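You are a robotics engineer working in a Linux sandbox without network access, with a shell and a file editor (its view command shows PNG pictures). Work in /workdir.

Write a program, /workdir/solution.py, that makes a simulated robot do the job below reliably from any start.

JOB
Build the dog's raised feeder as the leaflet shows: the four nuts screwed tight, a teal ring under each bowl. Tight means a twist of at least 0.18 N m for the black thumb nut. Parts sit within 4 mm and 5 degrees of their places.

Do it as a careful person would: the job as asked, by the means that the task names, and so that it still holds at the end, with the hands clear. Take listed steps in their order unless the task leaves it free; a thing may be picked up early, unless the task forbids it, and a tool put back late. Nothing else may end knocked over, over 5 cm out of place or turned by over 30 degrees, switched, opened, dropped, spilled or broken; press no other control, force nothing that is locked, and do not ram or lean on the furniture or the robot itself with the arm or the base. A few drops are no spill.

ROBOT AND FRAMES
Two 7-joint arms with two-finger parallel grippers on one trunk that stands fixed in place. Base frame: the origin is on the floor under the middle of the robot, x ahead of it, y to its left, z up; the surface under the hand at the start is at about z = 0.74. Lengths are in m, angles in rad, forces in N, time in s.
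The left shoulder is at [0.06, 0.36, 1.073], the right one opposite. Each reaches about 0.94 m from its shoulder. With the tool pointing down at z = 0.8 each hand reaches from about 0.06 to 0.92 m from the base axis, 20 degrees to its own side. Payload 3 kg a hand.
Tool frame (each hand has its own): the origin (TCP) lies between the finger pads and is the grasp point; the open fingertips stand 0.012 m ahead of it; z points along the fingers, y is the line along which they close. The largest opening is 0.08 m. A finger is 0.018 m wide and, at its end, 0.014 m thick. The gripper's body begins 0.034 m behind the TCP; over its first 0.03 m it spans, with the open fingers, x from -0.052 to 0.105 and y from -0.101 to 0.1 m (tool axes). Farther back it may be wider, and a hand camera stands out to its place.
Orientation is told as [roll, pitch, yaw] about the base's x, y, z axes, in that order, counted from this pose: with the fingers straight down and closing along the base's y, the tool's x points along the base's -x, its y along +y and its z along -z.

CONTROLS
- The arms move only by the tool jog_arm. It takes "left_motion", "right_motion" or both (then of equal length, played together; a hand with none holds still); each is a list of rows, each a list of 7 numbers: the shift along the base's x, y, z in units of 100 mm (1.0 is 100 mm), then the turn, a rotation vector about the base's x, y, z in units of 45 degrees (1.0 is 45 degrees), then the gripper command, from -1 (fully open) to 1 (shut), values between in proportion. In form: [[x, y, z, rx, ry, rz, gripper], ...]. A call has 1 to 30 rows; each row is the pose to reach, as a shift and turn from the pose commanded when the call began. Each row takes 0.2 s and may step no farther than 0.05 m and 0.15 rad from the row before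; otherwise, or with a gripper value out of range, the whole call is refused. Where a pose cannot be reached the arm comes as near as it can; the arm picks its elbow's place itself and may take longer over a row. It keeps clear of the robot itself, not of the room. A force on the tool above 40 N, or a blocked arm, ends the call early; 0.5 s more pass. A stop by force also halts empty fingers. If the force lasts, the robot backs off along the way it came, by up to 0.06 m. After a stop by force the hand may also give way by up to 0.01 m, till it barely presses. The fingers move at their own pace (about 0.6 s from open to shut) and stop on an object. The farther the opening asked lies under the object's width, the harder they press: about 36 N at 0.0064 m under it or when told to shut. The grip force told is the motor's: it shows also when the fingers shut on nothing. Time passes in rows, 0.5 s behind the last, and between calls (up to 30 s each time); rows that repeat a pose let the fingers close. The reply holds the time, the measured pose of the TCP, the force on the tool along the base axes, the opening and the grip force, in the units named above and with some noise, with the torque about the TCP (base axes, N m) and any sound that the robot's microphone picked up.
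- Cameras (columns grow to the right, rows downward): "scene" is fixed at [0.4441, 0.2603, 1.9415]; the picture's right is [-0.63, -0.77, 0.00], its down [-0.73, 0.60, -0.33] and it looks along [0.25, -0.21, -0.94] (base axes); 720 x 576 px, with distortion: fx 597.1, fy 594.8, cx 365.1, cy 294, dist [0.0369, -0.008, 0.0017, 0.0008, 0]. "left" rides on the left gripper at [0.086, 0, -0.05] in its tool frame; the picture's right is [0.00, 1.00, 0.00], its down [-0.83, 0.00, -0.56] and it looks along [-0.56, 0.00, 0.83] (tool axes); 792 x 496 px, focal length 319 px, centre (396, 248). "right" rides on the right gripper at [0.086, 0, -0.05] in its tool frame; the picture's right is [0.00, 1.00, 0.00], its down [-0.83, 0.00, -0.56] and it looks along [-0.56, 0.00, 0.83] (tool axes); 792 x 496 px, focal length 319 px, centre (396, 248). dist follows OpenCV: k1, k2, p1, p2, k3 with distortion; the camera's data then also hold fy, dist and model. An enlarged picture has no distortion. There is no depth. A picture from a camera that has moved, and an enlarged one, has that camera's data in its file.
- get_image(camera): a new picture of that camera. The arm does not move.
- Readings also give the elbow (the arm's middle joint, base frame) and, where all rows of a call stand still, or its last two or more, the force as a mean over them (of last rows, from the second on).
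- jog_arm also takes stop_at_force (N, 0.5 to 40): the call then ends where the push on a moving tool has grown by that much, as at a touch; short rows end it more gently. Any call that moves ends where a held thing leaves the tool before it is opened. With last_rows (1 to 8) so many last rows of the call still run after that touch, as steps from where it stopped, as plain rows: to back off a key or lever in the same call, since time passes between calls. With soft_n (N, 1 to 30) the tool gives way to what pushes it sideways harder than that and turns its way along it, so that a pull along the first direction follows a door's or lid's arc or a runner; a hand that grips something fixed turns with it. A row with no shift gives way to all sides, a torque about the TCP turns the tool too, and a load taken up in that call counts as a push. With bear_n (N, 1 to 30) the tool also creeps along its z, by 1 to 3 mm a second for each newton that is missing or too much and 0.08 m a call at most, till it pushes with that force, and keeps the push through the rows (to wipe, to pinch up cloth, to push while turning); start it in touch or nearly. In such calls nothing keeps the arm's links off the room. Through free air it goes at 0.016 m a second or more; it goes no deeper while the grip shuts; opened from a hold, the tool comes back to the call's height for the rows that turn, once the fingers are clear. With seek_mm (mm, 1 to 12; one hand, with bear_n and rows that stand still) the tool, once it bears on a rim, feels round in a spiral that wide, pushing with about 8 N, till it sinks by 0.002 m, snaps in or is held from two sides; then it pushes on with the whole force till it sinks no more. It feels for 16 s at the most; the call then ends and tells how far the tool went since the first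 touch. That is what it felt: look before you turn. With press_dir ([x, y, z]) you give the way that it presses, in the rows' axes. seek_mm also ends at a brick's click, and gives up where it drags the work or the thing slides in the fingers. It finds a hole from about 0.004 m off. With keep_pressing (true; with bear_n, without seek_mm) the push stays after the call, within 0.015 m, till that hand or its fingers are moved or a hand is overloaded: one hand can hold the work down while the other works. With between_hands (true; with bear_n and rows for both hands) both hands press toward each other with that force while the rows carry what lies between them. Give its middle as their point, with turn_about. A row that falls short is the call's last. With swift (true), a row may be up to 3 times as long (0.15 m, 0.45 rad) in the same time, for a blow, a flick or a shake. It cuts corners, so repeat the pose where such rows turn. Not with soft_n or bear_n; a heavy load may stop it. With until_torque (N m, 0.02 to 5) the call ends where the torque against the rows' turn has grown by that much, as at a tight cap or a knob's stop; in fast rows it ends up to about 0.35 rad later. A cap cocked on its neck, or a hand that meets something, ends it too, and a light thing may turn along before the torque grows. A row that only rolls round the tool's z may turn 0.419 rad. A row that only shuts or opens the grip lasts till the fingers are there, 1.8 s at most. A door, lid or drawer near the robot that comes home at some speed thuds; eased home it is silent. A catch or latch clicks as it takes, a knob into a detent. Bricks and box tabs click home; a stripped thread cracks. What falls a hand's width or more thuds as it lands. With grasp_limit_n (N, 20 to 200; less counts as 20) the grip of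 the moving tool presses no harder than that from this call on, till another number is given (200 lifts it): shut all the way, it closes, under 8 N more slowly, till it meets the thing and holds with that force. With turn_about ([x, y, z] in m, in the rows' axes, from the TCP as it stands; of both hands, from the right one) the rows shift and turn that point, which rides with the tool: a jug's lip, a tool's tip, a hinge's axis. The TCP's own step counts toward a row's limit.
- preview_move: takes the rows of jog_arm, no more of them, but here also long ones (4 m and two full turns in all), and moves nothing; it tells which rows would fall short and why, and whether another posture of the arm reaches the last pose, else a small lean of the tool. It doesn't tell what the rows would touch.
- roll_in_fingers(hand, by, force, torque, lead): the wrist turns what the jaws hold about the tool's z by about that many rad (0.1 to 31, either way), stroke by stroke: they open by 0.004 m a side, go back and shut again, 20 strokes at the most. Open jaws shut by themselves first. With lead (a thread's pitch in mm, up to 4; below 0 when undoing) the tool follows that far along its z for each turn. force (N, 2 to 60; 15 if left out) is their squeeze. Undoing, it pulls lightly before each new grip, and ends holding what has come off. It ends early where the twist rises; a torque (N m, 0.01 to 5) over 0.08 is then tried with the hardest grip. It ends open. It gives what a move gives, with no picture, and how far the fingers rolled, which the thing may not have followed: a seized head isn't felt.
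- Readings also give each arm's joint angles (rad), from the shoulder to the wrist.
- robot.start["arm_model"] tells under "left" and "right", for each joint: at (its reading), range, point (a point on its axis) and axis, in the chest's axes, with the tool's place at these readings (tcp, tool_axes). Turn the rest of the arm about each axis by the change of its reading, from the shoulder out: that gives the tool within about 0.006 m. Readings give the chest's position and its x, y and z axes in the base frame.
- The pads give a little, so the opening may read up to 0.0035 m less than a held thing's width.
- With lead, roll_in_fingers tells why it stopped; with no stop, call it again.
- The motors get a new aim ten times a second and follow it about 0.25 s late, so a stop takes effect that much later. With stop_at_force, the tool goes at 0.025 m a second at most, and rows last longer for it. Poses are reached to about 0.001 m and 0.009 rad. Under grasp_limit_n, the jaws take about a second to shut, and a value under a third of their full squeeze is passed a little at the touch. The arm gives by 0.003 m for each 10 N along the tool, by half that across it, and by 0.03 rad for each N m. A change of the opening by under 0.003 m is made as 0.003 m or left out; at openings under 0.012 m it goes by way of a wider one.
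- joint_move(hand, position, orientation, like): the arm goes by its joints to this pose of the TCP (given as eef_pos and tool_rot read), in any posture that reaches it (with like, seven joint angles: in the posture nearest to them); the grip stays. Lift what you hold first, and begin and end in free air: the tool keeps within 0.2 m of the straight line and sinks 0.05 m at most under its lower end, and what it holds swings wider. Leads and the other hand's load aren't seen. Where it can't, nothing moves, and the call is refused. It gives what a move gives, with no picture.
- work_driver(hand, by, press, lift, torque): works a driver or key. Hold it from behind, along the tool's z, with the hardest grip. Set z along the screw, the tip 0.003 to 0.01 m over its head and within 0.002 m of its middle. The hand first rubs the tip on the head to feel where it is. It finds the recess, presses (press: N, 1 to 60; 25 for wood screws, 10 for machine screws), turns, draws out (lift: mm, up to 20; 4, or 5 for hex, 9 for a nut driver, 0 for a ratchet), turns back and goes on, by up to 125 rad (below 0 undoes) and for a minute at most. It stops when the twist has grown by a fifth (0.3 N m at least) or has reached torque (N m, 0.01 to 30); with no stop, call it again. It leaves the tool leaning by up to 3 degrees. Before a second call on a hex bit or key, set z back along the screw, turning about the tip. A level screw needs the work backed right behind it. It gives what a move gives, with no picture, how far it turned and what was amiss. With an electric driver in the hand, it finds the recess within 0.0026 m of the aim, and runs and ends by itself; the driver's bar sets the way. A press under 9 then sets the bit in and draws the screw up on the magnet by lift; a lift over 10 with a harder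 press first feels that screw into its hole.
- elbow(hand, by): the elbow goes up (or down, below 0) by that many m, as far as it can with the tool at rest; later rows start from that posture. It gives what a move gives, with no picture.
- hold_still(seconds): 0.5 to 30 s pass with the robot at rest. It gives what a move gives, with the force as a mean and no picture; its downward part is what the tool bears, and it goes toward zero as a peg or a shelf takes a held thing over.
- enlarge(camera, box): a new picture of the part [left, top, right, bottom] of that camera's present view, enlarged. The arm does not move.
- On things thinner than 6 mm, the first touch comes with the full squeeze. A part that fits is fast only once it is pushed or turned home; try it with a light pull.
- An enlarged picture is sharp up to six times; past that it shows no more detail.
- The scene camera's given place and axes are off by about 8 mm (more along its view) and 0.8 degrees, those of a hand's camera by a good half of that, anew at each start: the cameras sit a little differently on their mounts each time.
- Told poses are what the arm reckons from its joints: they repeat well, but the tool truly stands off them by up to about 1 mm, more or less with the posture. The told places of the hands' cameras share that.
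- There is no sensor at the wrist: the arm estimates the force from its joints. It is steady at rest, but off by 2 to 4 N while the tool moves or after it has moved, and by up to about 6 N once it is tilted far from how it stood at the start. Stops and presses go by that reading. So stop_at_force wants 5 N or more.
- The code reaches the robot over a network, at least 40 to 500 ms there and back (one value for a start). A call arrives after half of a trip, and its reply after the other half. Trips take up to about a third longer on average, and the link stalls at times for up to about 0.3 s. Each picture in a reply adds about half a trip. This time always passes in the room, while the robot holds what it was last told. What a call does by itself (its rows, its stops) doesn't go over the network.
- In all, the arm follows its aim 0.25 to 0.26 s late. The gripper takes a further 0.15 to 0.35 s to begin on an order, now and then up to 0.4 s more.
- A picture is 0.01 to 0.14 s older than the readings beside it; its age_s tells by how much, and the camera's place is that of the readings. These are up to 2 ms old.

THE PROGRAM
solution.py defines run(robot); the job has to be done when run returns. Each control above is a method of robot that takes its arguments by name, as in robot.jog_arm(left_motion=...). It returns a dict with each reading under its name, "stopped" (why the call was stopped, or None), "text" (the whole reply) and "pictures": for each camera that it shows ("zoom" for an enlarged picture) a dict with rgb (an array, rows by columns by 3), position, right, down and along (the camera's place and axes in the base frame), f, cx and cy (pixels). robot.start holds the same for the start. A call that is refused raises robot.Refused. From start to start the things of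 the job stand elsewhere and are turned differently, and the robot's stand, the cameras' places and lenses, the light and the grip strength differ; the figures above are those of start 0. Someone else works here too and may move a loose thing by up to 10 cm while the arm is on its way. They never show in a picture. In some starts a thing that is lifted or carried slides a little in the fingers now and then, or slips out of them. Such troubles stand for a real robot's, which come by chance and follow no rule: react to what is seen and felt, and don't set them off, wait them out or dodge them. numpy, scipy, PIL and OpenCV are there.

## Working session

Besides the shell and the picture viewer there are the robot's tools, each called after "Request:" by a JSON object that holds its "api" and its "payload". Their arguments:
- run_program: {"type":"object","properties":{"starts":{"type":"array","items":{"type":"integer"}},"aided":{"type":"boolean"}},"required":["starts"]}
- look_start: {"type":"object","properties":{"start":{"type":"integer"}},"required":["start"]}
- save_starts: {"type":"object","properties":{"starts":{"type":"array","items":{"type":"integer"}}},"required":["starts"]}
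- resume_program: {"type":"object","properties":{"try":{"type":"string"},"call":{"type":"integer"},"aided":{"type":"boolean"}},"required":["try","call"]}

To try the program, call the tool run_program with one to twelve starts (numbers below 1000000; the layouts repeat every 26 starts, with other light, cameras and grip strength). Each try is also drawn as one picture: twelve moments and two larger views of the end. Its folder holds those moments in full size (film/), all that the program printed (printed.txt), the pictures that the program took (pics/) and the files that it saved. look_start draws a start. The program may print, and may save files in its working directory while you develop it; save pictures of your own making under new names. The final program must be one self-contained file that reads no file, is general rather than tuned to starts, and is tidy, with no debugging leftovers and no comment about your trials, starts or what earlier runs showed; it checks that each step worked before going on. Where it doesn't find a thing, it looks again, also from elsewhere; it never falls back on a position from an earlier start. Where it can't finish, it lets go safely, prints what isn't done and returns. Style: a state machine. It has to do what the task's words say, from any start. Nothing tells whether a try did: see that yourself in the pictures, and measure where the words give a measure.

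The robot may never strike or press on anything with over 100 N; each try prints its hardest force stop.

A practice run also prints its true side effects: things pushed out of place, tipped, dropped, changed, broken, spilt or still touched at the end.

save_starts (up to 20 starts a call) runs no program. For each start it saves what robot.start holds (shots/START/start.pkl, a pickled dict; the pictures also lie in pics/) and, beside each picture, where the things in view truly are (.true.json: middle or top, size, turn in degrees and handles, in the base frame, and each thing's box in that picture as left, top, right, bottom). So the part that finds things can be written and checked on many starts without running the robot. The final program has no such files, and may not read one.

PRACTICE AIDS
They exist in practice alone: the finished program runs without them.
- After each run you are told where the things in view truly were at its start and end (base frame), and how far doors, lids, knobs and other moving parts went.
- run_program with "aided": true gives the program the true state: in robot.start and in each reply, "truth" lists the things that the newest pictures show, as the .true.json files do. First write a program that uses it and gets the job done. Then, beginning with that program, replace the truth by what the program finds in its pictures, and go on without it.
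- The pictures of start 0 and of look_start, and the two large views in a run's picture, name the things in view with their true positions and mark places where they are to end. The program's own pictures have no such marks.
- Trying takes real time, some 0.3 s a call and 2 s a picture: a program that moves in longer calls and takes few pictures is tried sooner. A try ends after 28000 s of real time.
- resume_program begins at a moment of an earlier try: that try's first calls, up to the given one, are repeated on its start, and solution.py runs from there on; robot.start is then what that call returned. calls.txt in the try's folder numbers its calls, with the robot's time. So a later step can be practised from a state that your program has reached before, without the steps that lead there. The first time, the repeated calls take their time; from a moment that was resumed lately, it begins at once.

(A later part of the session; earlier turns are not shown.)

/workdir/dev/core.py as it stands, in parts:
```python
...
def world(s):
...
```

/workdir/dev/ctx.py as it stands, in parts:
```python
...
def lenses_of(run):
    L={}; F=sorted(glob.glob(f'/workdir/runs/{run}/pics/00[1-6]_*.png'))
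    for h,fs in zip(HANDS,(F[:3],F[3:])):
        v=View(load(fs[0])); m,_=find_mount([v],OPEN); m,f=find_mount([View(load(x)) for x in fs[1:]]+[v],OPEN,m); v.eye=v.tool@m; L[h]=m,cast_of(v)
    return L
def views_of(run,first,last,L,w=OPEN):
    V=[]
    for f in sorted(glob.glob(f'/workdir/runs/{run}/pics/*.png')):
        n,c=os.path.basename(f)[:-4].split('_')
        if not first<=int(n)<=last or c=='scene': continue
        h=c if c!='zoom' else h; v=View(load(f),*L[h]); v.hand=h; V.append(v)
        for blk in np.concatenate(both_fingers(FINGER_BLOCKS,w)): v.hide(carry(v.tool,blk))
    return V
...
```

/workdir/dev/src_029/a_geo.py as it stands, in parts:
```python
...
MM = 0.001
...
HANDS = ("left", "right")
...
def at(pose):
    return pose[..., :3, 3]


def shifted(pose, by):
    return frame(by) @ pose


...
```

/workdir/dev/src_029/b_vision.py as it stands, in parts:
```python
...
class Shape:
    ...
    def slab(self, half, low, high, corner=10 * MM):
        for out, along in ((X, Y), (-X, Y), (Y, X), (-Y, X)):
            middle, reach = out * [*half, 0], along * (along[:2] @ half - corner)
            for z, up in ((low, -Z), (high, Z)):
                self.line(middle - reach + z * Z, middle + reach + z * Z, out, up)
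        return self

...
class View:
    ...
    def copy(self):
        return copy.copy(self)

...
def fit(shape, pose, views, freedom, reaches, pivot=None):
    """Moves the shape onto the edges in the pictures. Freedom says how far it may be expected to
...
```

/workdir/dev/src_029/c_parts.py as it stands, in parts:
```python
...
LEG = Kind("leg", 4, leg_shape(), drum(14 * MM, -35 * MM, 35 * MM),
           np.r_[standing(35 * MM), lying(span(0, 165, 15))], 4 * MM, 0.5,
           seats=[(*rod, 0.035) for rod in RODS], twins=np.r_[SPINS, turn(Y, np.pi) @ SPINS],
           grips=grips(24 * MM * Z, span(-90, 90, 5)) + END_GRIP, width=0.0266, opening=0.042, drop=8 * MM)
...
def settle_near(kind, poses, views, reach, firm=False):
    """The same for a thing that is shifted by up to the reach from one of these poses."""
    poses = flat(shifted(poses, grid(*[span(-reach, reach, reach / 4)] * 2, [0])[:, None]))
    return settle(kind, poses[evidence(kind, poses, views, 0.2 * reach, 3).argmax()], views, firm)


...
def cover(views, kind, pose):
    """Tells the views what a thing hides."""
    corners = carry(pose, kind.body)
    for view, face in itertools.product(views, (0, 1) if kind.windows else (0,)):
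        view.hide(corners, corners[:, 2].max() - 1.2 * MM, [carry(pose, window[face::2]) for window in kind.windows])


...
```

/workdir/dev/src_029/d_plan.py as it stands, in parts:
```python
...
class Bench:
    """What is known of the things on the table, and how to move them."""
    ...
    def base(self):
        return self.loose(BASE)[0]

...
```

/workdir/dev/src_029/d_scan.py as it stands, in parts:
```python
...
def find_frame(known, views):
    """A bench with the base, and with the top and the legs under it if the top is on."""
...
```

```bash
cd /workdir; grep -h -i "height\|stopped\|twist" runs/0*/log.txt 2>/dev/null | cut -c1-160 | head -30; ls runs/*/log.txt | wc -l; cat dev/z_dev.py | head -80; cat dev/t_rec.py
```

```text
     | 78 jog_arm stopped in row 8 (right hand): the force on the tool changed by as much as was asked; the commanded pose now l {'r': ([0.8355, -0.0753, 0.896]
     | 88 jog_arm stopped in row 8 (right hand): the force on the tool changed by as much as was asked; the commanded pose now l {'r': ([0.8355, -0.0749, 0.8957
     | 139 jog_arm stopped in row 8 (left hand): the force on the tool changed by as much as was asked; the commanded pose now li {'l': ([0.8364, 0.2434, 0.8954
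     | 202 jog_arm stopped in row 7 (left hand): the force on the tool changed by as much as was asked; the commanded pose now li {'l': ([0.727, 0.0834, 0.8644]
     | 203 jog_arm the left tool went since the first touch: [-0.001, 0.0003, -0.0064] ; stopped in row 3 (left hand): it sank and bears again, or is held from 
     | 267 jog_arm stopped in row 8 (left hand): the force on the tool changed by as much as was asked; the commanded pose now li {'l': ([0.6555, 0.2466, 0.8758
     | 268 jog_arm the left tool went since the first touch: [-0.0004, -0.0021, -0.0107] ; stopped in row 3 (left hand): it sank and bears again, or is held fro
     | 208 jog_arm stopped in row 8 (left hand): the force on the tool changed by as much as was asked; the commanded pose now li {'l': ([0.6355, 0.2982, 0.8756
     | 209 jog_arm the left tool went since the first touch: [-0.0042, 0.0005, 0.0] ; stopped in row 3 (left hand): it sank and bears again, or is held from two
     | 230 jog_arm stopped in row 9 (left hand): the force on the tool changed by as much as was asked; the commanded pose now li {'l': ([0.6347, -0.0202, 0.877
     | 231 jog_arm the left tool went since the first touch: [-0.0014, -0.0014, -0.011] ; stopped in row 3 (left hand): it sank and bears again, or is held from
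     | 252 jog_arm stopped in row 9 (left hand): the force on the tool changed by as much as was asked; the commanded pose now li {'l': ([0.7713, 0.3004, 0.88],
     | 253 jog_arm the left tool went since the first touch: [0.0002, -0.0017, -0.011] ; stopped in row 3 (left hand): it sank and bears again, or is held from 
     | 274 jog_arm stopped in row 9 (left hand): the force on the tool changed by as much as was asked; the commanded pose now li {'l': ([0.7738, -0.0197, 0.877
     | 275 jog_arm the left tool went since the first touch: [-0.0013, -0.0017, -0.011] ; stopped in row 3 (left hand): it sank and bears again, or is held from
     | 75 jog_arm stopped in row 8 (left hand): the force on the tool changed by as much as was asked; the commanded pose now li {'l': ([0.6955, 0.2448, 0.8965]
     | 105 jog_arm stopped in row 8 (left hand): the force on the tool changed by as much as was asked; the commanded pose now li {'l': ([0.6947, -0.0753, 0.919
     | 181 jog_arm stopped in row 8 (left hand): the force on the tool changed by as much as was asked; the commanded pose now li {'l': ([0.7288, 0.0823, 0.865]
     | 182 jog_arm the left tool went since the first touch: [-0.001, 0.0013, -0.0286] ; stopped in row 3 (left hand): it sank and bears again, or is held from 
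     | 203 jog_arm stopped in row 8 (right hand): the force on the tool changed by as much as was asked; the commanded pose now l {'r': ([0.6584, -0.0788, 0.877
     | 204 jog_arm the right tool went since the first touch: [-0.0007, 0.0013, -0.0111] ; stopped in row 3 (right hand): it sank and bears again, or is held fr
     | 226 jog_arm stopped in row 9 (left hand): the force on the tool changed by as much as was asked; the commanded pose now li {'l': ([0.6545, 0.2431, 0.8777
     | 227 jog_arm the left tool went since the first touch: [0.0015, 0.0, -0.011] ; stopped in row 3 (left hand): it sank and bears again, or is held from two 
     | 270 jog_arm stopped in row 8 (right hand): the force on the tool changed by as much as was asked; the commanded pose now l {'r': ([0.7979, -0.0837, 0.872
     | 271 jog_arm the right tool went since the first touch: [0.0001, 0.0009, -0.0111] ; stopped in row 3 (right hand): it sank and bears again, or is held fro
     | 109 jog_arm stopped in row 9 (left hand): the force on the tool changed by as much as was asked; the commanded pose now li {'l': ([0.7751, 0.0258, 0.9193
     | 190 jog_arm stopped in row 8 (left hand): the force on the tool changed by as much as was asked; the commanded pose now li {'l': ([0.6378, 0.3473, 0.8773
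     | 191 jog_arm the left tool went since the first touch: [-0.0009, 0.0002, -0.0105] ; stopped in row 3 (left hand): it sank and bears again, or is held from
     | 97 jog_arm stopped in row 7 (left hand): the force on the tool changed by as much as was asked; the commanded pose now li {'l': ([0.8347, 0.2947, 0.8958]
     | 98 jog_arm the left tool went since the first touch: [-0.0032, -0.0005, -0.0002] ; stopped in row 3 (left hand): it sank and bears again, or is held from
45


# ---- dev wrapper
import pickle, time, traceback
SKIP_SCREW = True
INJECT = {}
DROP={}; import random
_N={BASE:'feeder base',PLATE:'feeder top',LEG:'white leg',NUT:'black thumb nut',RING:'teal ring',BOWL:'small steel bowl',PARTS_BOARD:'grey parts board',BOWL_BOARD:'grey bowl board'}
class Spy:
    def __init__(s,r): s.r=r; s.start=r.start; s.Refused=r.Refused; s.truth=[]; s.n={}; s.f=open('log.txt','w'); s.clock=0; s.rec=[]; s.calls=0; s.elb={h:[9,-9,9] for h in HANDS}
    def log(s,*a): print(*a,file=s.f,flush=True)
    def __getattr__(s,name):
        def call(**k):
            cut=None
            if name=='jog_arm' and DROP.get('rows') is not None and JOB.carrying and JOB.plan.hand+'_motion' in k:
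                key=JOB.plan.hand+'_motion'; rows=k[key]
                if DROP['rows']<len(rows):
                    cut=DROP['rows']; DROP['rows']=None; INJECT[JOB.plan.part.kind.name]-=1; w=JOB.plan.part.kind.jaws(JOB.plan.hold)[1]
                    rows=(rows+[rows[-1]]*4)[:min(cut+4,30)]; k[key]=[x[:6]+[1-2*w/OPEN] if i>=cut else x for i,x in enumerate(rows)]
                else: DROP['rows']-=len(rows)
            r=getattr(s.r,name)(**k); s.calls+=1
            if cut is not None:
                r=s.r.jog_arm(**{key:[[0.,0.,0.,0.,0.,0.,1.]]}); s.calls+=1; r=dict(r,stopped='injected drop'); s.log('   DROPPED at',np.round(r[JOB.plan.hand+'_eef_pos'],3))
            pass; s.clock=r.get('clock',s.clock)
            for c in r.get('pictures',{}): s.n[c]=s.n.get(c,0)+1
            if name=='get_image' and r.get('truth'): s.truth=r['truth']
            for h in HANDS:
                if h+'_elbow' in r: e=r[h+'_elbow']; E=s.elb[h]; s.elb[h]=[min(E[0],e[1]),max(E[1],e[1]),min(E[2],e[2])]
            if name in('jog_arm','roll_in_fingers','joint_move'):
                std=('clock','left_','right_','chest',"left joints allow","right joints allow")
                x=[l[:110] for l in r['text'].split('\n') if l and not l.startswith(std+('stops so far','hardest press'))]
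                if x: s.log('     |',s.calls,name,' ; '.join(x),{h[0]:(np.round(r[h+'_eef_pos'],4).tolist(),r[h+'_contact_force']) for h in HANDS if h+'_motion' in k or k.get('hand')==h})
            return r
        return call
def _off(kind,pose):
    c=at(pose)+pose[:3,2]*{BASE:0.0394,PLATE:-0.005}.get(kind,0)
    T=[t for t in SPY.truth if t['name']==_N[kind]]
    if not T: return 'no truth'
    t=min(T,key=lambda t:norm(t['centre']-c)); o='err %s tilt %s/%.1f'%(((c-t['centre'])*1e3).round(1),t['tilt'],lean(pose)/DEG)
    return o+(' dyaw %.1f'%(wrapped(4*(heading(pose)-t['yaw']*DEG))/4/DEG) if kind.slab else '')
def _wrap(name,after,owner=None):
    f=getattr(owner,name) if owner else globals()[name]
    def g(*a,**k):
        r=f(*a,**k); after(r,*a,**k); return r
    setattr(owner,name,g) if owner else globals().__setitem__(name,g)
LAST={}
_wrap('fit',lambda r,*a,**k:LAST.update(found=round(r[1],2),pose=r[0]))
_wrap('match',lambda r,*a,**k:LAST.update(match=round(float(r.max()),2) if len(r) else 0))
_wrap('find_near',lambda r,part,bench,views:SPY.log('   part',part.kind.name,'score %.2f'%r[1],'moved',((at(r[0])-at(part.pose))*1e3).round(1),_off(part.kind,r[0])))
_wrap('find_hold',lambda r,kind,hold,views,m:SPY.log('   hold',kind.name,LAST['found'],'NONE' if r is hold else ('moved %s rot %s '%(((at(r)-at(hold))*1e3).round(1),(turn_between(hold,r)/DEG).round(1))+_off(kind,views[0].tool@r)),'| planned',_off(kind,views[0].tool@hold)))
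_wrap('find_seated',lambda r,kind,seat,views:(len(views)<4 or r) and SPY.log('   seated',kind.name,bool(r),LAST['found'],LAST['match'],((at(LAST['pose'])-at(seat))*1e3).round(1),_off(kind,LAST['pose'])))
_wrap('find_slab',lambda r,slab,views,spot:SPY.log('   frame',LAST['found'],'NONE' if r is None else 'moved %s %.2f %s'%(((at(r)-at(slab.pose))*1e3).round(1),(heading(r)-heading(slab.pose))/DEG,_off(slab.kind,r))))
_wrap('find_rod',lambda r,tip,view:SPY.log('   rod',LAST['found'],LAST['match'],'NONE' if r is None else 'OPEN' if r is tip else 'moved %s'%((r-tip)*1e3).round(1)))
_wrap('ease_home',lambda r,job:SPY.log('   eased',job.plan.part.kind.name,'c%d'%SPY.calls,'z %.1f'%(1e3*(at(job.rig.tool(job.plan.hand)@job.plan.hold)[2]-at(job.plan.target.pose)[2])),job.rig.read(job.plan.hand,'contact_force'),job.rig.read(job.plan.hand,'torque')),Job)
_wrap('calibrate',lambda r,rig,h:SPY.log('   cal',h,round(r,2)),Rig)
_wrap('feel',lambda r,job,goals,*a:SPY.log('   touch %.1f'%(1e3*(at(job.rig.tool(list(goals)[0]))[2]-FINGERTIPS-NUT_TOP)),job.rig.read(list(goals)[0],'contact_force')) if a==(0.01,6) else r>0.002 and SPY.log('   feel short %.1f'%(r*1e3)),Job)
_wrap('recognise',lambda r,known,views:SPY.log('   found',len(views),' '.join('%s%s(%d,%d,%d%s)'%(p.kind.name[0] if not p.kind.slab else p.kind.name[:2].upper(),'' if p.seat is None else p.seat,*(at(p.pose)*1e3).round(),',L%d'%(lean(p.pose)/DEG) if lean(p.pose)>.01 else '') for p in r.parts),'\n   odd:',[(p.kind.name,_off(p.kind,p.pose)) for p in r.loose(*ORDER) if lean(p.pose)>(.01 if p.kind.small else .2) or at(p.pose)[2]>.79],'\n   true:',[(t['name'][:3],[round(1e3*c) for c in t['centre']],t['tilt']) for t in SPY.truth if t['name'] in [_N[k] for k in ORDER] and t['tilt']>3]))
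def _pack(p): return (p.kind.name,p.pose,p.seat,p.tight)
def _state(name):
    f=getattr(Job,name)
    def g(job):
        pl=job.plan; t=time.time()
        SPY.rec.append(dict(state=name,n=dict(SPY.n),calls=SPY.calls,lenses=dict(job.rig.lenses),parts=[_pack(p) for p in job.bench.parts],width={h:float(job.rig.read(h,'width')) for h in HANDS},plan=pl and dict(hand=pl.hand,part=_pack(pl.part),target=_pack(pl.target),pick=pl.pick,hold=pl.hold,put=pl.put)))
        pickle.dump(SPY.rec,open('rec.pkl','wb'))
        if name=='fetch':
            DROP['rows']=None; kn=pl.part.kind.name
            if INJECT.get(kn,0)>0 and quarters(pl.part.pose)==0 and RND.random()<0.85 and at(pl.part.pose)[2]<0.8 and (kn!='leg' or abs(at(pl.part.pose)[0]-.74)>.12): DROP['rows']=RND.randint(*{'ring':(12,25),'bowl':(12,27),'top':(6,15),'leg':(4,9)}.get(kn,(4,20)))
        if name=='lower': DROP['rows']=None
        if name=='decide' and INJECT and job.bench.parts and not any(job.bench.free_seats(k) for k in ORDER[:1+max(i for i,k in enumerate(ORDER) if k.name in INJECT)]): return State.FINISH
        if name=='fetch': SPY.log('FETCH t%.0f c%d'%(SPY.clock,SPY.calls),pl.hand,pl.part.kind.name,at(pl.part.pose).round(3),'->',pl.target.seat,at(pl.target.pose).round(3),'cost %.1f tilt %.0f'%(pl.cost,np.arccos(min(1,-pl.pick[2,2]))/DEG))
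        elif name not in('decide','carry','lower','release'): SPY.log(name.upper(),'t%.0f c%d'%(SPY.clock,SPY.calls))
        try: return f(job)
        except (Trouble,SPY.Refused) as e: SPY.log('TROUBLE',name,e,'t%.0f c%d'%(SPY.clock,SPY.calls)); raise
        except Exception: SPY.log('CRASH',traceback.format_exc()); raise
    setattr(Job,name,g)
for _s in State: _state(_s.name.lower())
if SKIP_SCREW:
    def _skip(job):
        for n in job.bench.seated(NUT): n.tight=n.down=True
        return State.DECIDE
from core import *
import time,sys
from multiprocessing import Pool
def one(run):
    V=survey_views(run); t=time.time(); B=recognise(Bench(),[v.copy() for v in V]); t1=time.time()-t
    W=world(int(run.split('start')[1])); o=[]
    t=time.time(); B2=recognise(B,[v.copy() for v in V]); t2=time.time()-t
    for b in (B,B2):
        e={}
        for p in b.parts:
            d=min((w for w in W if w.kind is p.kind),key=lambda w:norm(at(w.pose)-at(p.pose))); e[p.kind.name]=max(e.get(p.kind.name,0),norm(at(d.pose)-at(p.pose))*1e3)
        o.append('%d '%len(b.parts)+' '.join('%.0f'%v for v in e.values()))
    return '%s %.0fs %.0fs '%(run,t1,t2)+' | '.join(o)
cv2.setNumThreads(1)
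for l in Pool(2).imap(one,RUNS): print(l,flush=True)
```

```bash
cd /workdir; for f in runs/*/log.txt; do t=$(grep -h "   touch" $f | awk '{printf "%s ",$2}'); [ -n "$t" ] && echo $(echo $f | cut -d/ -f2) $t; done; sed -n 80,100p dev/z_dev.py; cat dev/build.sh dev/ed.py; cat dev/fake.py | head -70
```

```text
018_start107 0.6 0.5 0.8 0.4 0.6 0.2
018_start115 0.5 0.0 0.7 0.2 0.0 0.4
018_start121 0.4 0.5 0.4 0.5 0.5 0.5
018_start124 0.1 0.3 0.3 0.4 0.3 0.4
018_start83 0.5 0.0 -0.4 0.4 0.2 -0.3
018_start90 0.0 -0.1 -0.1 -0.3 -0.1 0.0
023_start171 0.5 1.1 0.8 0.5 0.5 0.8
023_start180 0.4 0.2 0.2 0.3 0.4 0.0
        return State.DECIDE
    Job.tighten=_skip
def run(robot):
    global SPY,JOB,RND,MOST_TROUBLES
    if INJECT: MOST_TROUBLES=24
    RND=random.Random(str(robot.start['left_eef_pos'])); SPY=Spy(robot); JOB=job=Job(SPY); job.run()
    SPY.log('END t%.0f c%d'%(SPY.clock,SPY.calls),job.undone(),'troubles',job.troubles,'elbows',{h:np.round(e,2).tolist() for h,e in SPY.elb.items()})
#!/bin/bash
# build.sh final | dev ["{'ring':2}"] | skip ["{'leg':2,'nut':2}"]
cd /workdir
cat dev/src/*.py > solution.py
I=${2:-"{}"}
case $1 in
 dev) sed "s/^SKIP_SCREW = True/SKIP_SCREW = False/;s/^INJECT = {}/INJECT = $I/" dev/z_dev.py >> solution.py;;
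 skip) sed "s/^INJECT = {}/INJECT = $I/" dev/z_dev.py >> solution.py;;
esac
python -m pyflakes solution.py 2>/dev/null; python -c "import ast;ast.parse(open('/workdir/solution.py').read())"; wc -l solution.py
def sub(f,a,b):
    f='/workdir/dev/src/'+f if not f.startswith('z_') else '/workdir/dev/'+f
    s=open(f).read(); assert s.count(a)==1,(f,a,s.count(a)); open(f,'w').write(s.replace(a,b))
def between(f,a,b,new):
    f='/workdir/dev/src/'+f
    s=open(f).read(); i=s.index(a); j=s.index(b,i) if b else len(s); open(f,'w').write(s[:i]+new+s[j:])
# a kinematic stand-in: exercises the state machine's branches with the real pictures' plumbing but stubbed fits
import sys,glob,random
src=''.join(open(f).read() for f in sorted(glob.glob('/workdir/dev/src/*.py')))
exec(src)
import core
seed=int(sys.argv[1]); P_BAD=float(sys.argv[2]) if len(sys.argv)>2 else 0.0; rnd=random.Random(seed)
K={k.name:k for k in (BASE,PLATE,LEG,NUT,RING,BOWL,PARTS_BOARD,BOWL_BOARD)}
W=[Part(K[p.kind.name],p.pose) for p in core.world(seed)]
bad=lambda k=1:rnd.random()<P_BAD*k
class R:
    class Refused(Exception): pass
    def __init__(s):
        s.T={'left':station(.49,.18,1.03),'right':station(.65,-.22,1.05)}; s.w=dict(left=.08,right=.08); s.start=s.reply(); s.n=0
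    def reply(s,stopped=None,**pics):
        r=dict(stopped=stopped,text=stopped or '',pictures=pics)
        for h,T in s.T.items():
            r[h+'_eef_pos']=at(T).tolist(); r[h+'_tool_rot']=Rotation.from_matrix((T@DOWN)[:3,:3]).as_euler('xyz').tolist(); r[h+'_width']=s.w[h]
            r[h+'_joint angles']=[0]*7; r[h+'_contact_force']=[0,0,0]; r[h+'_torque']=[0,0,0]; r[h+'_gripper_force']=0
        return r
    def pic(s,h):
        E=s.T[h]@MOUNT; return dict(rgb=np.random.randint(0,255,(124,198,3),np.uint8),position=at(E),right=E[:3,0],down=E[:3,1],along=E[:3,2],f=80,cx=99,cy=62)
    def get_image(s,camera): return s.reply(**{camera:s.pic(camera)})
    def enlarge(s,camera,box): assert all(type(b) is int for b in box); return s.reply(zoom=s.pic(camera))
    def hold_still(s,seconds): return s.reply()
    def jog_arm(s,left_motion=None,right_motion=None,**o):
        s.n+=1; stop=None; cut=1
        if 'stop_at_force' in o and bad(3): stop,cut='the force on the tool changed by as much as was asked',0.3
        elif JOB.carrying and bad(.3): stop,cut='the held thing left the tool',0.5; s.w[JOB.plan.hand]=0.0
        elif bad(.1): stop,cut='force',0.5
        elif bad(.05): raise s.Refused('no')
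        for h,m in (('left',left_motion),('right',right_motion)):
            if m is None: continue
            assert 1<=len(m)<=30 and all(type(v) is float for r in m for v in r); m=np.array(m); prev=np.eye(4)
            for r in m:
                p=frame(r[:3]*.1)@turn(r[3:6]*45*DEG); assert norm(at(p)-at(prev))<=.05 and norm(turn_between(prev,p))<=.15 and abs(r[6])<=1,(r,); prev=p
            r=m[-1]; s.T[h]=frame(at(s.T[h])+cut*r[:3]*.1)@turn(cut*r[3:6]*45*DEG)@frame(axes=s.T[h][:3,:3])
            if 'seek_mm' in o and not bad(5): s.T[h]=shifted(s.T[h],-0.011*Z)
            ask=(1-r[6])*.04
            if ask>0: s.w[h]=ask
            elif s.w[h]>0.03: s.w[h]=0.0 if bad() else JOB.plan.part.kind.jaws(JOB.plan.hold)[0] if JOB.plan else 0.007 if SEQ[-1]=='DRA' else 0.027
        return s.reply(stop)
    def roll_in_fingers(s,hand,**o): return s.reply(rnd.choice([None,None,'the twist at the wrist rose to the torque asked for']+['other','it turns too hard, or the strokes slip, at about 0.36 N m']*bad(3)))
    def joint_move(s,hand,position,orientation,like):
        if bad(3): raise s.Refused('no way')
        s.T[hand]=frame(position,Rotation.from_euler('xyz',orientation).as_matrix())@DOWN; return s.reply()
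def stub(name,result):
    f=globals()[name]
    def g(*a,**k):
        if rnd.random()<0.15: f(*a,**k)
        return result(*a,**k)
    globals()[name]=g
_fit=fit
stub('find_mount',lambda v,w,m=None:(MOUNT,0.2 if bad(5) else 0.9))
stub('fit',lambda shape,pose,*a:(pose,0.1 if bad(.1) else 0.9))
stub('settle',lambda kind,pose,*a,**k:(pose,0.1 if bad() else 0.9))
stub('find_hold',lambda kind,hold,*a:hold)
stub('find_seated',lambda kind,seat,v:not bad())
stub('find_rod',lambda tip,v:None if bad(.3) else tip+0.0001)
recognise=lambda known,views:Bench(list(known.parts or W),known.spoiled)
for st in State:
    def w(f,n):
        def g(j): SEQ.append(n); return f(j)
        return g
    setattr(Job,st.name.lower(),w(getattr(Job,st.name.lower()),st.name[:3]))
SEQ=[]; r=R(); JOB=Job(r); JOB.run(); print(seed,'calls',r.n,'troubles',JOB.troubles,JOB.undone(),{k:SEQ.count(k) for k in dict.fromkeys(SEQ)})
```

```bash
cd /workdir/dev; export OMP_NUM_THREADS=1 OPENBLAS_NUM_THREADS=1; cat > t_reg.py <<'E'
from ctx import *
from multiprocessing import Pool
def align(slab,some,freedom,reaches):
    pose,_=fit(slab.kind.shape,slab.pose,some,[freedom*MM]*3+[0]*3,MM*np.array(reaches))
    for v in some: v.eye=shifted(v.eye,at(slab.pose)-at(pose))
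    return at(slab.pose)-at(pose)
def one(a):
    run,last=a
    L=lenses_of(run); W=world(int(run.split('start')[1])); V0=views_of(run,7,last,L)
    V0=[v for pair in zip(*[[v for v in V0 if v.hand==h] for h in HANDS]) for v in pair]
    b=find_frame(Bench(),[v.copy() for v in V0]); out='%s %d base err %s'%(run,len(V0),((at(b.base.pose)-at(W[0].pose))*1e3).round(1))
    for mode in range(4):
        V=[v.copy() for v in V0]; d=[]
        if mode in (1,2): d=[align(b.base,V[i::2],3,[7,5,3,2,1]) for i in (0,1)]
        if mode==2: d=[align(b.base,[v],1.5,[3,2,1]) for v in V]
        if mode==3: d=[align(b.base,[v],2,[6,4,2,1]) for v in V]
        for p in W:
            if not p.kind.small: cover(V,p.kind,p.pose)
        S=[]
        for p in W:
            if p.kind.small:
                U=[v.copy() for v in V]
                for q in W:
                    if q.kind is LEG and q is not p: cover(U,q.kind,q.pose)
                S.append(settle_near(p.kind,p.pose,U,6*MM)[1])
        out+='\n   mode %d min %.2f mean %.2f  %s  maxshift %.1f'%(mode,min(S),np.mean(S),np.round(S,2),1e3*max([0]+[norm(x) for x in d]))
    return out
cv2.setNumThreads(1)
R=[(r.split('/')[-1],21) for r in sorted(glob.glob('/workdir/runs/029_*')+glob.glob('/workdir/runs/022_*'))]
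for l in Pool(2).imap(one,[('029_start188',42),('029_start188',49)]+R): print(l,flush=True)
E
time python t_reg.py
```

```text
029_start188 20 base err [-4.1  0.   0. ]
   mode 0 min 0.42 mean 0.71  [0.87 0.61 0.75 0.81 0.93 0.69 0.42 0.62]  maxshift 0.0
   mode 1 min 0.74 mean 0.83  [0.94 0.95 0.75 0.75 0.93 0.83 0.75 0.74]  maxshift 4.5
   mode 2 min 0.74 mean 0.83  [0.94 0.95 0.76 0.75 0.93 0.83 0.77 0.74]  maxshift 1.1
   mode 3 min 0.74 mean 0.83  [0.94 0.95 0.76 0.75 0.93 0.84 0.76 0.74]  maxshift 4.7
029_start188 24 base err [-1.6  0.   0. ]
   mode 0 min 0.39 mean 0.58  [0.72 0.58 0.5  0.6  0.7  0.62 0.39 0.53]  maxshift 0.0
   mode 1 min 0.51 mean 0.65  [0.71 0.79 0.51 0.55 0.71 0.69 0.62 0.65]  maxshift 3.0
   mode 2 min 0.61 mean 0.76  [0.85 0.89 0.61 0.65 0.87 0.77 0.67 0.72]  maxshift 2.4
   mode 3 min 0.63 mean 0.77  [0.87 0.93 0.63 0.68 0.9  0.78 0.66 0.74]  maxshift 3.9
022_start158 8 base err [-0.7  0.3  0. ]
   mode 0 min 0.76 mean 0.85  [0.9  0.76 0.9  0.87 0.81 0.79 0.88 0.89]  maxshift 0.0
   mode 1 min 0.76 mean 0.86  [0.92 0.76 0.92 0.87 0.83 0.81 0.89 0.9 ]  maxshift 1.6
   mode 2 min 0.81 mean 0.88  [0.94 0.84 0.95 0.88 0.84 0.81 0.92 0.9 ]  maxshift 1.0
   mode 3 min 0.81 mean 0.88  [0.93 0.83 0.94 0.88 0.84 0.81 0.91 0.9 ]  maxshift 1.9
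022_start160 8 base err [-1.4 -0.5  0. ]
   mode 0 min 0.70 mean 0.79  [0.92 0.88 0.78 0.74 0.83 0.76 0.73 0.7 ]  maxshift 0.0
   mode 1 min 0.74 mean 0.83  [0.92 0.91 0.83 0.78 0.89 0.8  0.8  0.74]  maxshift 2.7
   mode 2 min 0.71 mean 0.82  [0.92 0.9  0.83 0.78 0.86 0.77 0.77 0.71]  maxshift 1.5
   mode 3 min 0.76 mean 0.83  [0.92 0.9  0.83 0.78 0.84 0.79 0.78 0.76]  maxshift 2.4
022_start165 8 base err [-0.7 -1.6  0. ]
   mode 0 min 0.60 mean 0.76  [0.78 0.85 0.74 0.78 0.6  0.75 0.95 0.63]  maxshift 0.0
   mode 1 min 0.78 mean 0.86  [0.93 0.87 0.82 0.84 0.84 0.87 0.96 0.78]  maxshift 4.1
   mode 2 min 0.78 mean 0.87  [0.94 0.87 0.83 0.86 0.84 0.87 0.95 0.78]  maxshift 0.9
   mode 3 min 0.70 mean 0.80  [0.82 0.85 0.78 0.81 0.74 0.75 0.95 0.7 ]  maxshift 3.5
022_start166 8 base err [ 0.3 -0.8  0. ]
   mode 0 min 0.75 mean 0.84  [0.92 0.85 0.9  0.85 0.78 0.88 0.75 0.76]  maxshift 0.0
   mode 1 min 0.76 mean 0.84  [0.93 0.85 0.9  0.85 0.81 0.88 0.76 0.76]  maxshift 1.4
   mode 2 min 0.76 mean 0.85  [0.93 0.86 0.91 0.85 0.81 0.9  0.76 0.76]  maxshift 0.5
   mode 3 min 0.76 mean 0.85  [0.93 0.86 0.9  0.85 0.81 0.9  0.76 0.76]  maxshift 1.2
022_start169 8 base err [-1.1 -1.   0. ]
   mode 0 min 0.87 mean 0.89  [0.94 0.88 0.89 0.88 0.89 0.87 0.89 0.9 ]  maxshift 0.0
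   mode 1 min 0.88 mean 0.90  [0.95 0.89 0.89 0.89 0.89 0.88 0.9  0.9 ]  maxshift 0.8
   mode 2 min 0.88 mean 0.90  [0.95 0.89 0.89 0.88 0.9  0.88 0.9  0.9 ]  maxshift 0.6
   mode 3 min 0.88 mean 0.90  [0.95 0.89 0.89 0.88 0.9  0.88 0.9  0.9 ]  maxshift 0.9
022_start171 8 base err [ 1.  -0.6  0. ]
   mode 0 min 0.73 mean 0.88  [0.94 0.93 0.73 0.83 0.9  0.88 0.9  0.87]  maxshift 0.0
   mode 1 min 0.73 mean 0.88  [0.95 0.94 0.73 0.83 0.9  0.89 0.91 0.87]  maxshift 1.0
   mode 2 min 0.73 mean 0.88  [0.95 0.94 0.73 0.83 0.9  0.88 0.91 0.87]  maxshift 1.2
   mode 3 min 0.73 mean 0.88  [0.95 0.94 0.73 0.83 0.9  0.88 0.91 0.88]  maxshift 1.1
022_start172 8 base err [ 1.4 -0.7  0. ]
   mode 0 min 0.70 mean 0.78  [0.93 0.77 0.71 0.77 0.83 0.8  0.7  0.72]  maxshift 0.0
   mode 1 min 0.72 mean 0.79  [0.94 0.77 0.72 0.8  0.83 0.79 0.73 0.73]  maxshift 1.3
   mode 2 min 0.71 mean 0.79  [0.94 0.78 0.72 0.8  0.83 0.79 0.71 0.72]  maxshift 0.5
   mode 3 min 0.71 mean 0.78  [0.94 0.77 0.71 0.8  0.83 0.79 0.71 0.71]  maxshift 1.4
022_start174 8 base err [ 1.1 -0.7  0. ]
   mode 0 min 0.69 mean 0.78  [0.76 0.69 0.77 0.84 0.86 0.82 0.73 0.75]  maxshift 0.0
   mode 1 min 0.69 mean 0.78  [0.76 0.69 0.77 0.84 0.86 0.84 0.74 0.77]  maxshift 1.3
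   mode 2 min 0.69 mean 0.78  [0.76 0.69 0.77 0.84 0.86 0.85 0.73 0.78]  maxshift 1.5
   mode 3 min 0.69 mean 0.78  [0.76 0.69 0.77 0.84 0.86 0.85 0.73 0.78]  maxshift 1.6
022_start178 8 base err [-0.4 -0.2  0. ]
   mode 0 min 0.55 mean 0.73  [0.85 0.78 0.73 0.75 0.65 0.55 0.62 0.92]  maxshift 0.0
   mode 1 min 0.68 mean 0.79  [0.86 0.8  0.83 0.78 0.76 0.7  0.68 0.92]  maxshift 1.9
   mode 2 min 0.70 mean 0.80  [0.88 0.82 0.83 0.79 0.75 0.73 0.7  0.92]  maxshift 1.3
   mode 3 min 0.70 mean 0.80  [0.88 0.82 0.83 0.79 0.75 0.73 0.7  0.92]  maxshift 2.7
022_start180 8 base err [ 0.4 -0.8  0. ]
   mode 0 min 0.71 mean 0.80  [0.88 0.73 0.71 0.78 0.84 0.77 0.76 0.95]  maxshift 0.0
   mode 1 min 0.73 mean 0.81  [0.88 0.73 0.73 0.78 0.84 0.78 0.77 0.95]  maxshift 0.9
   mode 2 min 0.72 mean 0.81  [0.88 0.73 0.72 0.78 0.84 0.78 0.76 0.96]  maxshift 0.8
   mode 3 min 0.73 mean 0.81  [0.88 0.73 0.73 0.78 0.84 0.78 0.76 0.95]  maxshift 1.3
029_start182 8 base err [ 0.1 -1.2  0. ]
   mode 0 min 0.69 mean 0.81  [0.93 0.8  0.89 0.79 0.79 0.69 0.7  0.92]  maxshift 0.0
   mode 1 min 0.69 mean 0.81  [0.93 0.8  0.89 0.79 0.78 0.69 0.7  0.93]  maxshift 1.0
   mode 2 min 0.69 mean 0.81  [0.93 0.8  0.89 0.79 0.78 0.69 0.7  0.93]  maxshift 0.5
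   mode 3 min 0.69 mean 0.81  [0.93 0.8  0.89 0.79 0.78 0.69 0.7  0.93]  maxshift 1.0
029_start185 8 base err [-0.4 -0.1  0. ]
   mode 0 min 0.79 mean 0.88  [0.93 0.87 0.79 0.84 0.91 0.91 0.89 0.91]  maxshift 0.0
   mode 1 min 0.79 mean 0.88  [0.93 0.87 0.79 0.84 0.91 0.92 0.9  0.91]  maxshift 0.9
   mode 2 min 0.80 mean 0.89  [0.93 0.87 0.8  0.84 0.91 0.92 0.9  0.92]  maxshift 0.7
   mode 3 min 0.80 mean 0.89  [0.93 0.87 0.8  0.84 0.91 0.92 0.9  0.92]  maxshift 0.9
029_start187 8 base err [-1.5 -0.2  0. ]
   mode 0 min 0.70 mean 0.84  [0.93 0.87 0.83 0.77 0.88 0.93 0.77 0.7 ]  maxshift 0.0
   mode 1 min 0.73 mean 0.85  [0.97 0.87 0.87 0.81 0.89 0.93 0.78 0.73]  maxshift 1.4
   mode 2 min 0.72 mean 0.86  [0.96 0.87 0.86 0.81 0.89 0.93 0.79 0.72]  maxshift 0.6
   mode 3 min 0.73 mean 0.86  [0.96 0.87 0.86 0.81 0.9  0.93 0.79 0.73]  maxshift 1.7
029_start188 8 base err [-4.1 -0.1  0. ]
   mode 0 min 0.40 mean 0.71  [0.89 0.61 0.79 0.71 0.93 0.72 0.4  0.64]  maxshift 0.0
   mode 1 min 0.72 mean 0.84  [0.95 0.96 0.79 0.76 0.93 0.84 0.72 0.78]  maxshift 4.4
   mode 2 min 0.72 mean 0.84  [0.96 0.96 0.8  0.76 0.94 0.84 0.72 0.78]  maxshift 0.6
   mode 3 min 0.72 mean 0.84  [0.96 0.96 0.8  0.75 0.93 0.85 0.72 0.78]  maxshift 4.5
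029_start189 8 base err [ 0.  -1.3  0. ]
   mode 0 min 0.75 mean 0.85  [0.95 0.95 0.79 0.75 0.89 0.84 0.85 0.77]  maxshift 0.0
   mode 1 min 0.75 mean 0.85  [0.95 0.96 0.79 0.75 0.9  0.84 0.86 0.76]  maxshift 0.9
   mode 2 min 0.76 mean 0.86  [0.95 0.96 0.79 0.76 0.91 0.85 0.84 0.79]  maxshift 1.0
   mode 3 min 0.76 mean 0.86  [0.95 0.96 0.79 0.76 0.91 0.86 0.84 0.79]  maxshift 1.2
029_start190 8 base err [-0.8  0.   0. ]
   mode 0 min 0.66 mean 0.77  [0.81 0.84 0.78 0.79 0.8  0.81 0.69 0.66]  maxshift 0.0
   mode 1 min 0.67 mean 0.78  [0.81 0.84 0.79 0.79 0.82 0.82 0.72 0.67]  maxshift 1.4
   mode 2 min 0.67 mean 0.78  [0.82 0.84 0.79 0.79 0.82 0.79 0.72 0.67]  maxshift 0.7
   mode 3 min 0.67 mean 0.78  [0.82 0.84 0.79 0.79 0.82 0.8  0.72 0.67]  maxshift 1.8
029_start193 8 base err [-2.2 -0.1  0. ]
   mode 0 min 0.66 mean 0.77  [0.82 0.79 0.79 0.78 0.66 0.82 0.76 0.72]  maxshift 0.0
   mode 1 min 0.65 mean 0.77  [0.8  0.78 0.78 0.79 0.65 0.83 0.76 0.77]  maxshift 1.7
   mode 2 min 0.67 mean 0.78  [0.82 0.79 0.79 0.79 0.67 0.84 0.78 0.77]  maxshift 0.8
   mode 3 min 0.67 mean 0.78  [0.82 0.8  0.8  0.79 0.67 0.85 0.78 0.78]  maxshift 2.2
029_start194 8 base err [-0.9 -0.5  0. ]
   mode 0 min 0.75 mean 0.82  [0.89 0.91 0.87 0.87 0.75 0.79 0.75 0.77]  maxshift 0.0
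   mode 1 min 0.75 mean 0.83  [0.89 0.91 0.87 0.86 0.76 0.79 0.75 0.78]  maxshift 1.8
   mode 2 min 0.75 mean 0.83  [0.89 0.91 0.87 0.87 0.75 0.77 0.76 0.79]  maxshift 0.9
   mode 3 min 0.76 mean 0.83  [0.89 0.91 0.87 0.87 0.76 0.78 0.76 0.8 ]  maxshift 1.5
029_start196 8 base err [-1.4  0.   0. ]
   mode 0 min 0.78 mean 0.87  [0.95 0.88 0.78 0.81 0.9  0.81 0.93 0.87]  maxshift 0.0
   mode 1 min 0.79 mean 0.87  [0.96 0.88 0.79 0.81 0.9  0.82 0.94 0.88]  maxshift 1.8
   mode 2 min 0.79 mean 0.87  [0.96 0.89 0.79 0.81 0.89 0.82 0.95 0.88]  maxshift 0.9
   mode 3 min 0.79 mean 0.87  [0.96 0.89 0.79 0.8  0.89 0.82 0.95 0.88]  maxshift 1.8
029_start202 8 base err [ 0.5 -0.7  0. ]
   mode 0 min -0.08 mean 0.74  [-0.08  0.95  0.81  0.84  0.92  0.83  0.87  0.76]  maxshift 0.0
   mode 1 min -0.08 mean 0.74  [-0.08  0.95  0.81  0.84  0.92  0.85  0.87  0.77]  maxshift 1.0
   mode 2 min -0.08 mean 0.74  [-0.08  0.95  0.82  0.84  0.92  0.85  0.87  0.78]  maxshift 0.9
   mode 3 min -0.08 mean 0.74  [-0.08  0.95  0.82  0.84  0.92  0.85  0.87  0.77]  maxshift 1.5
real	2m31.240s
user	4m48.940s
sys	0m1.640s
```

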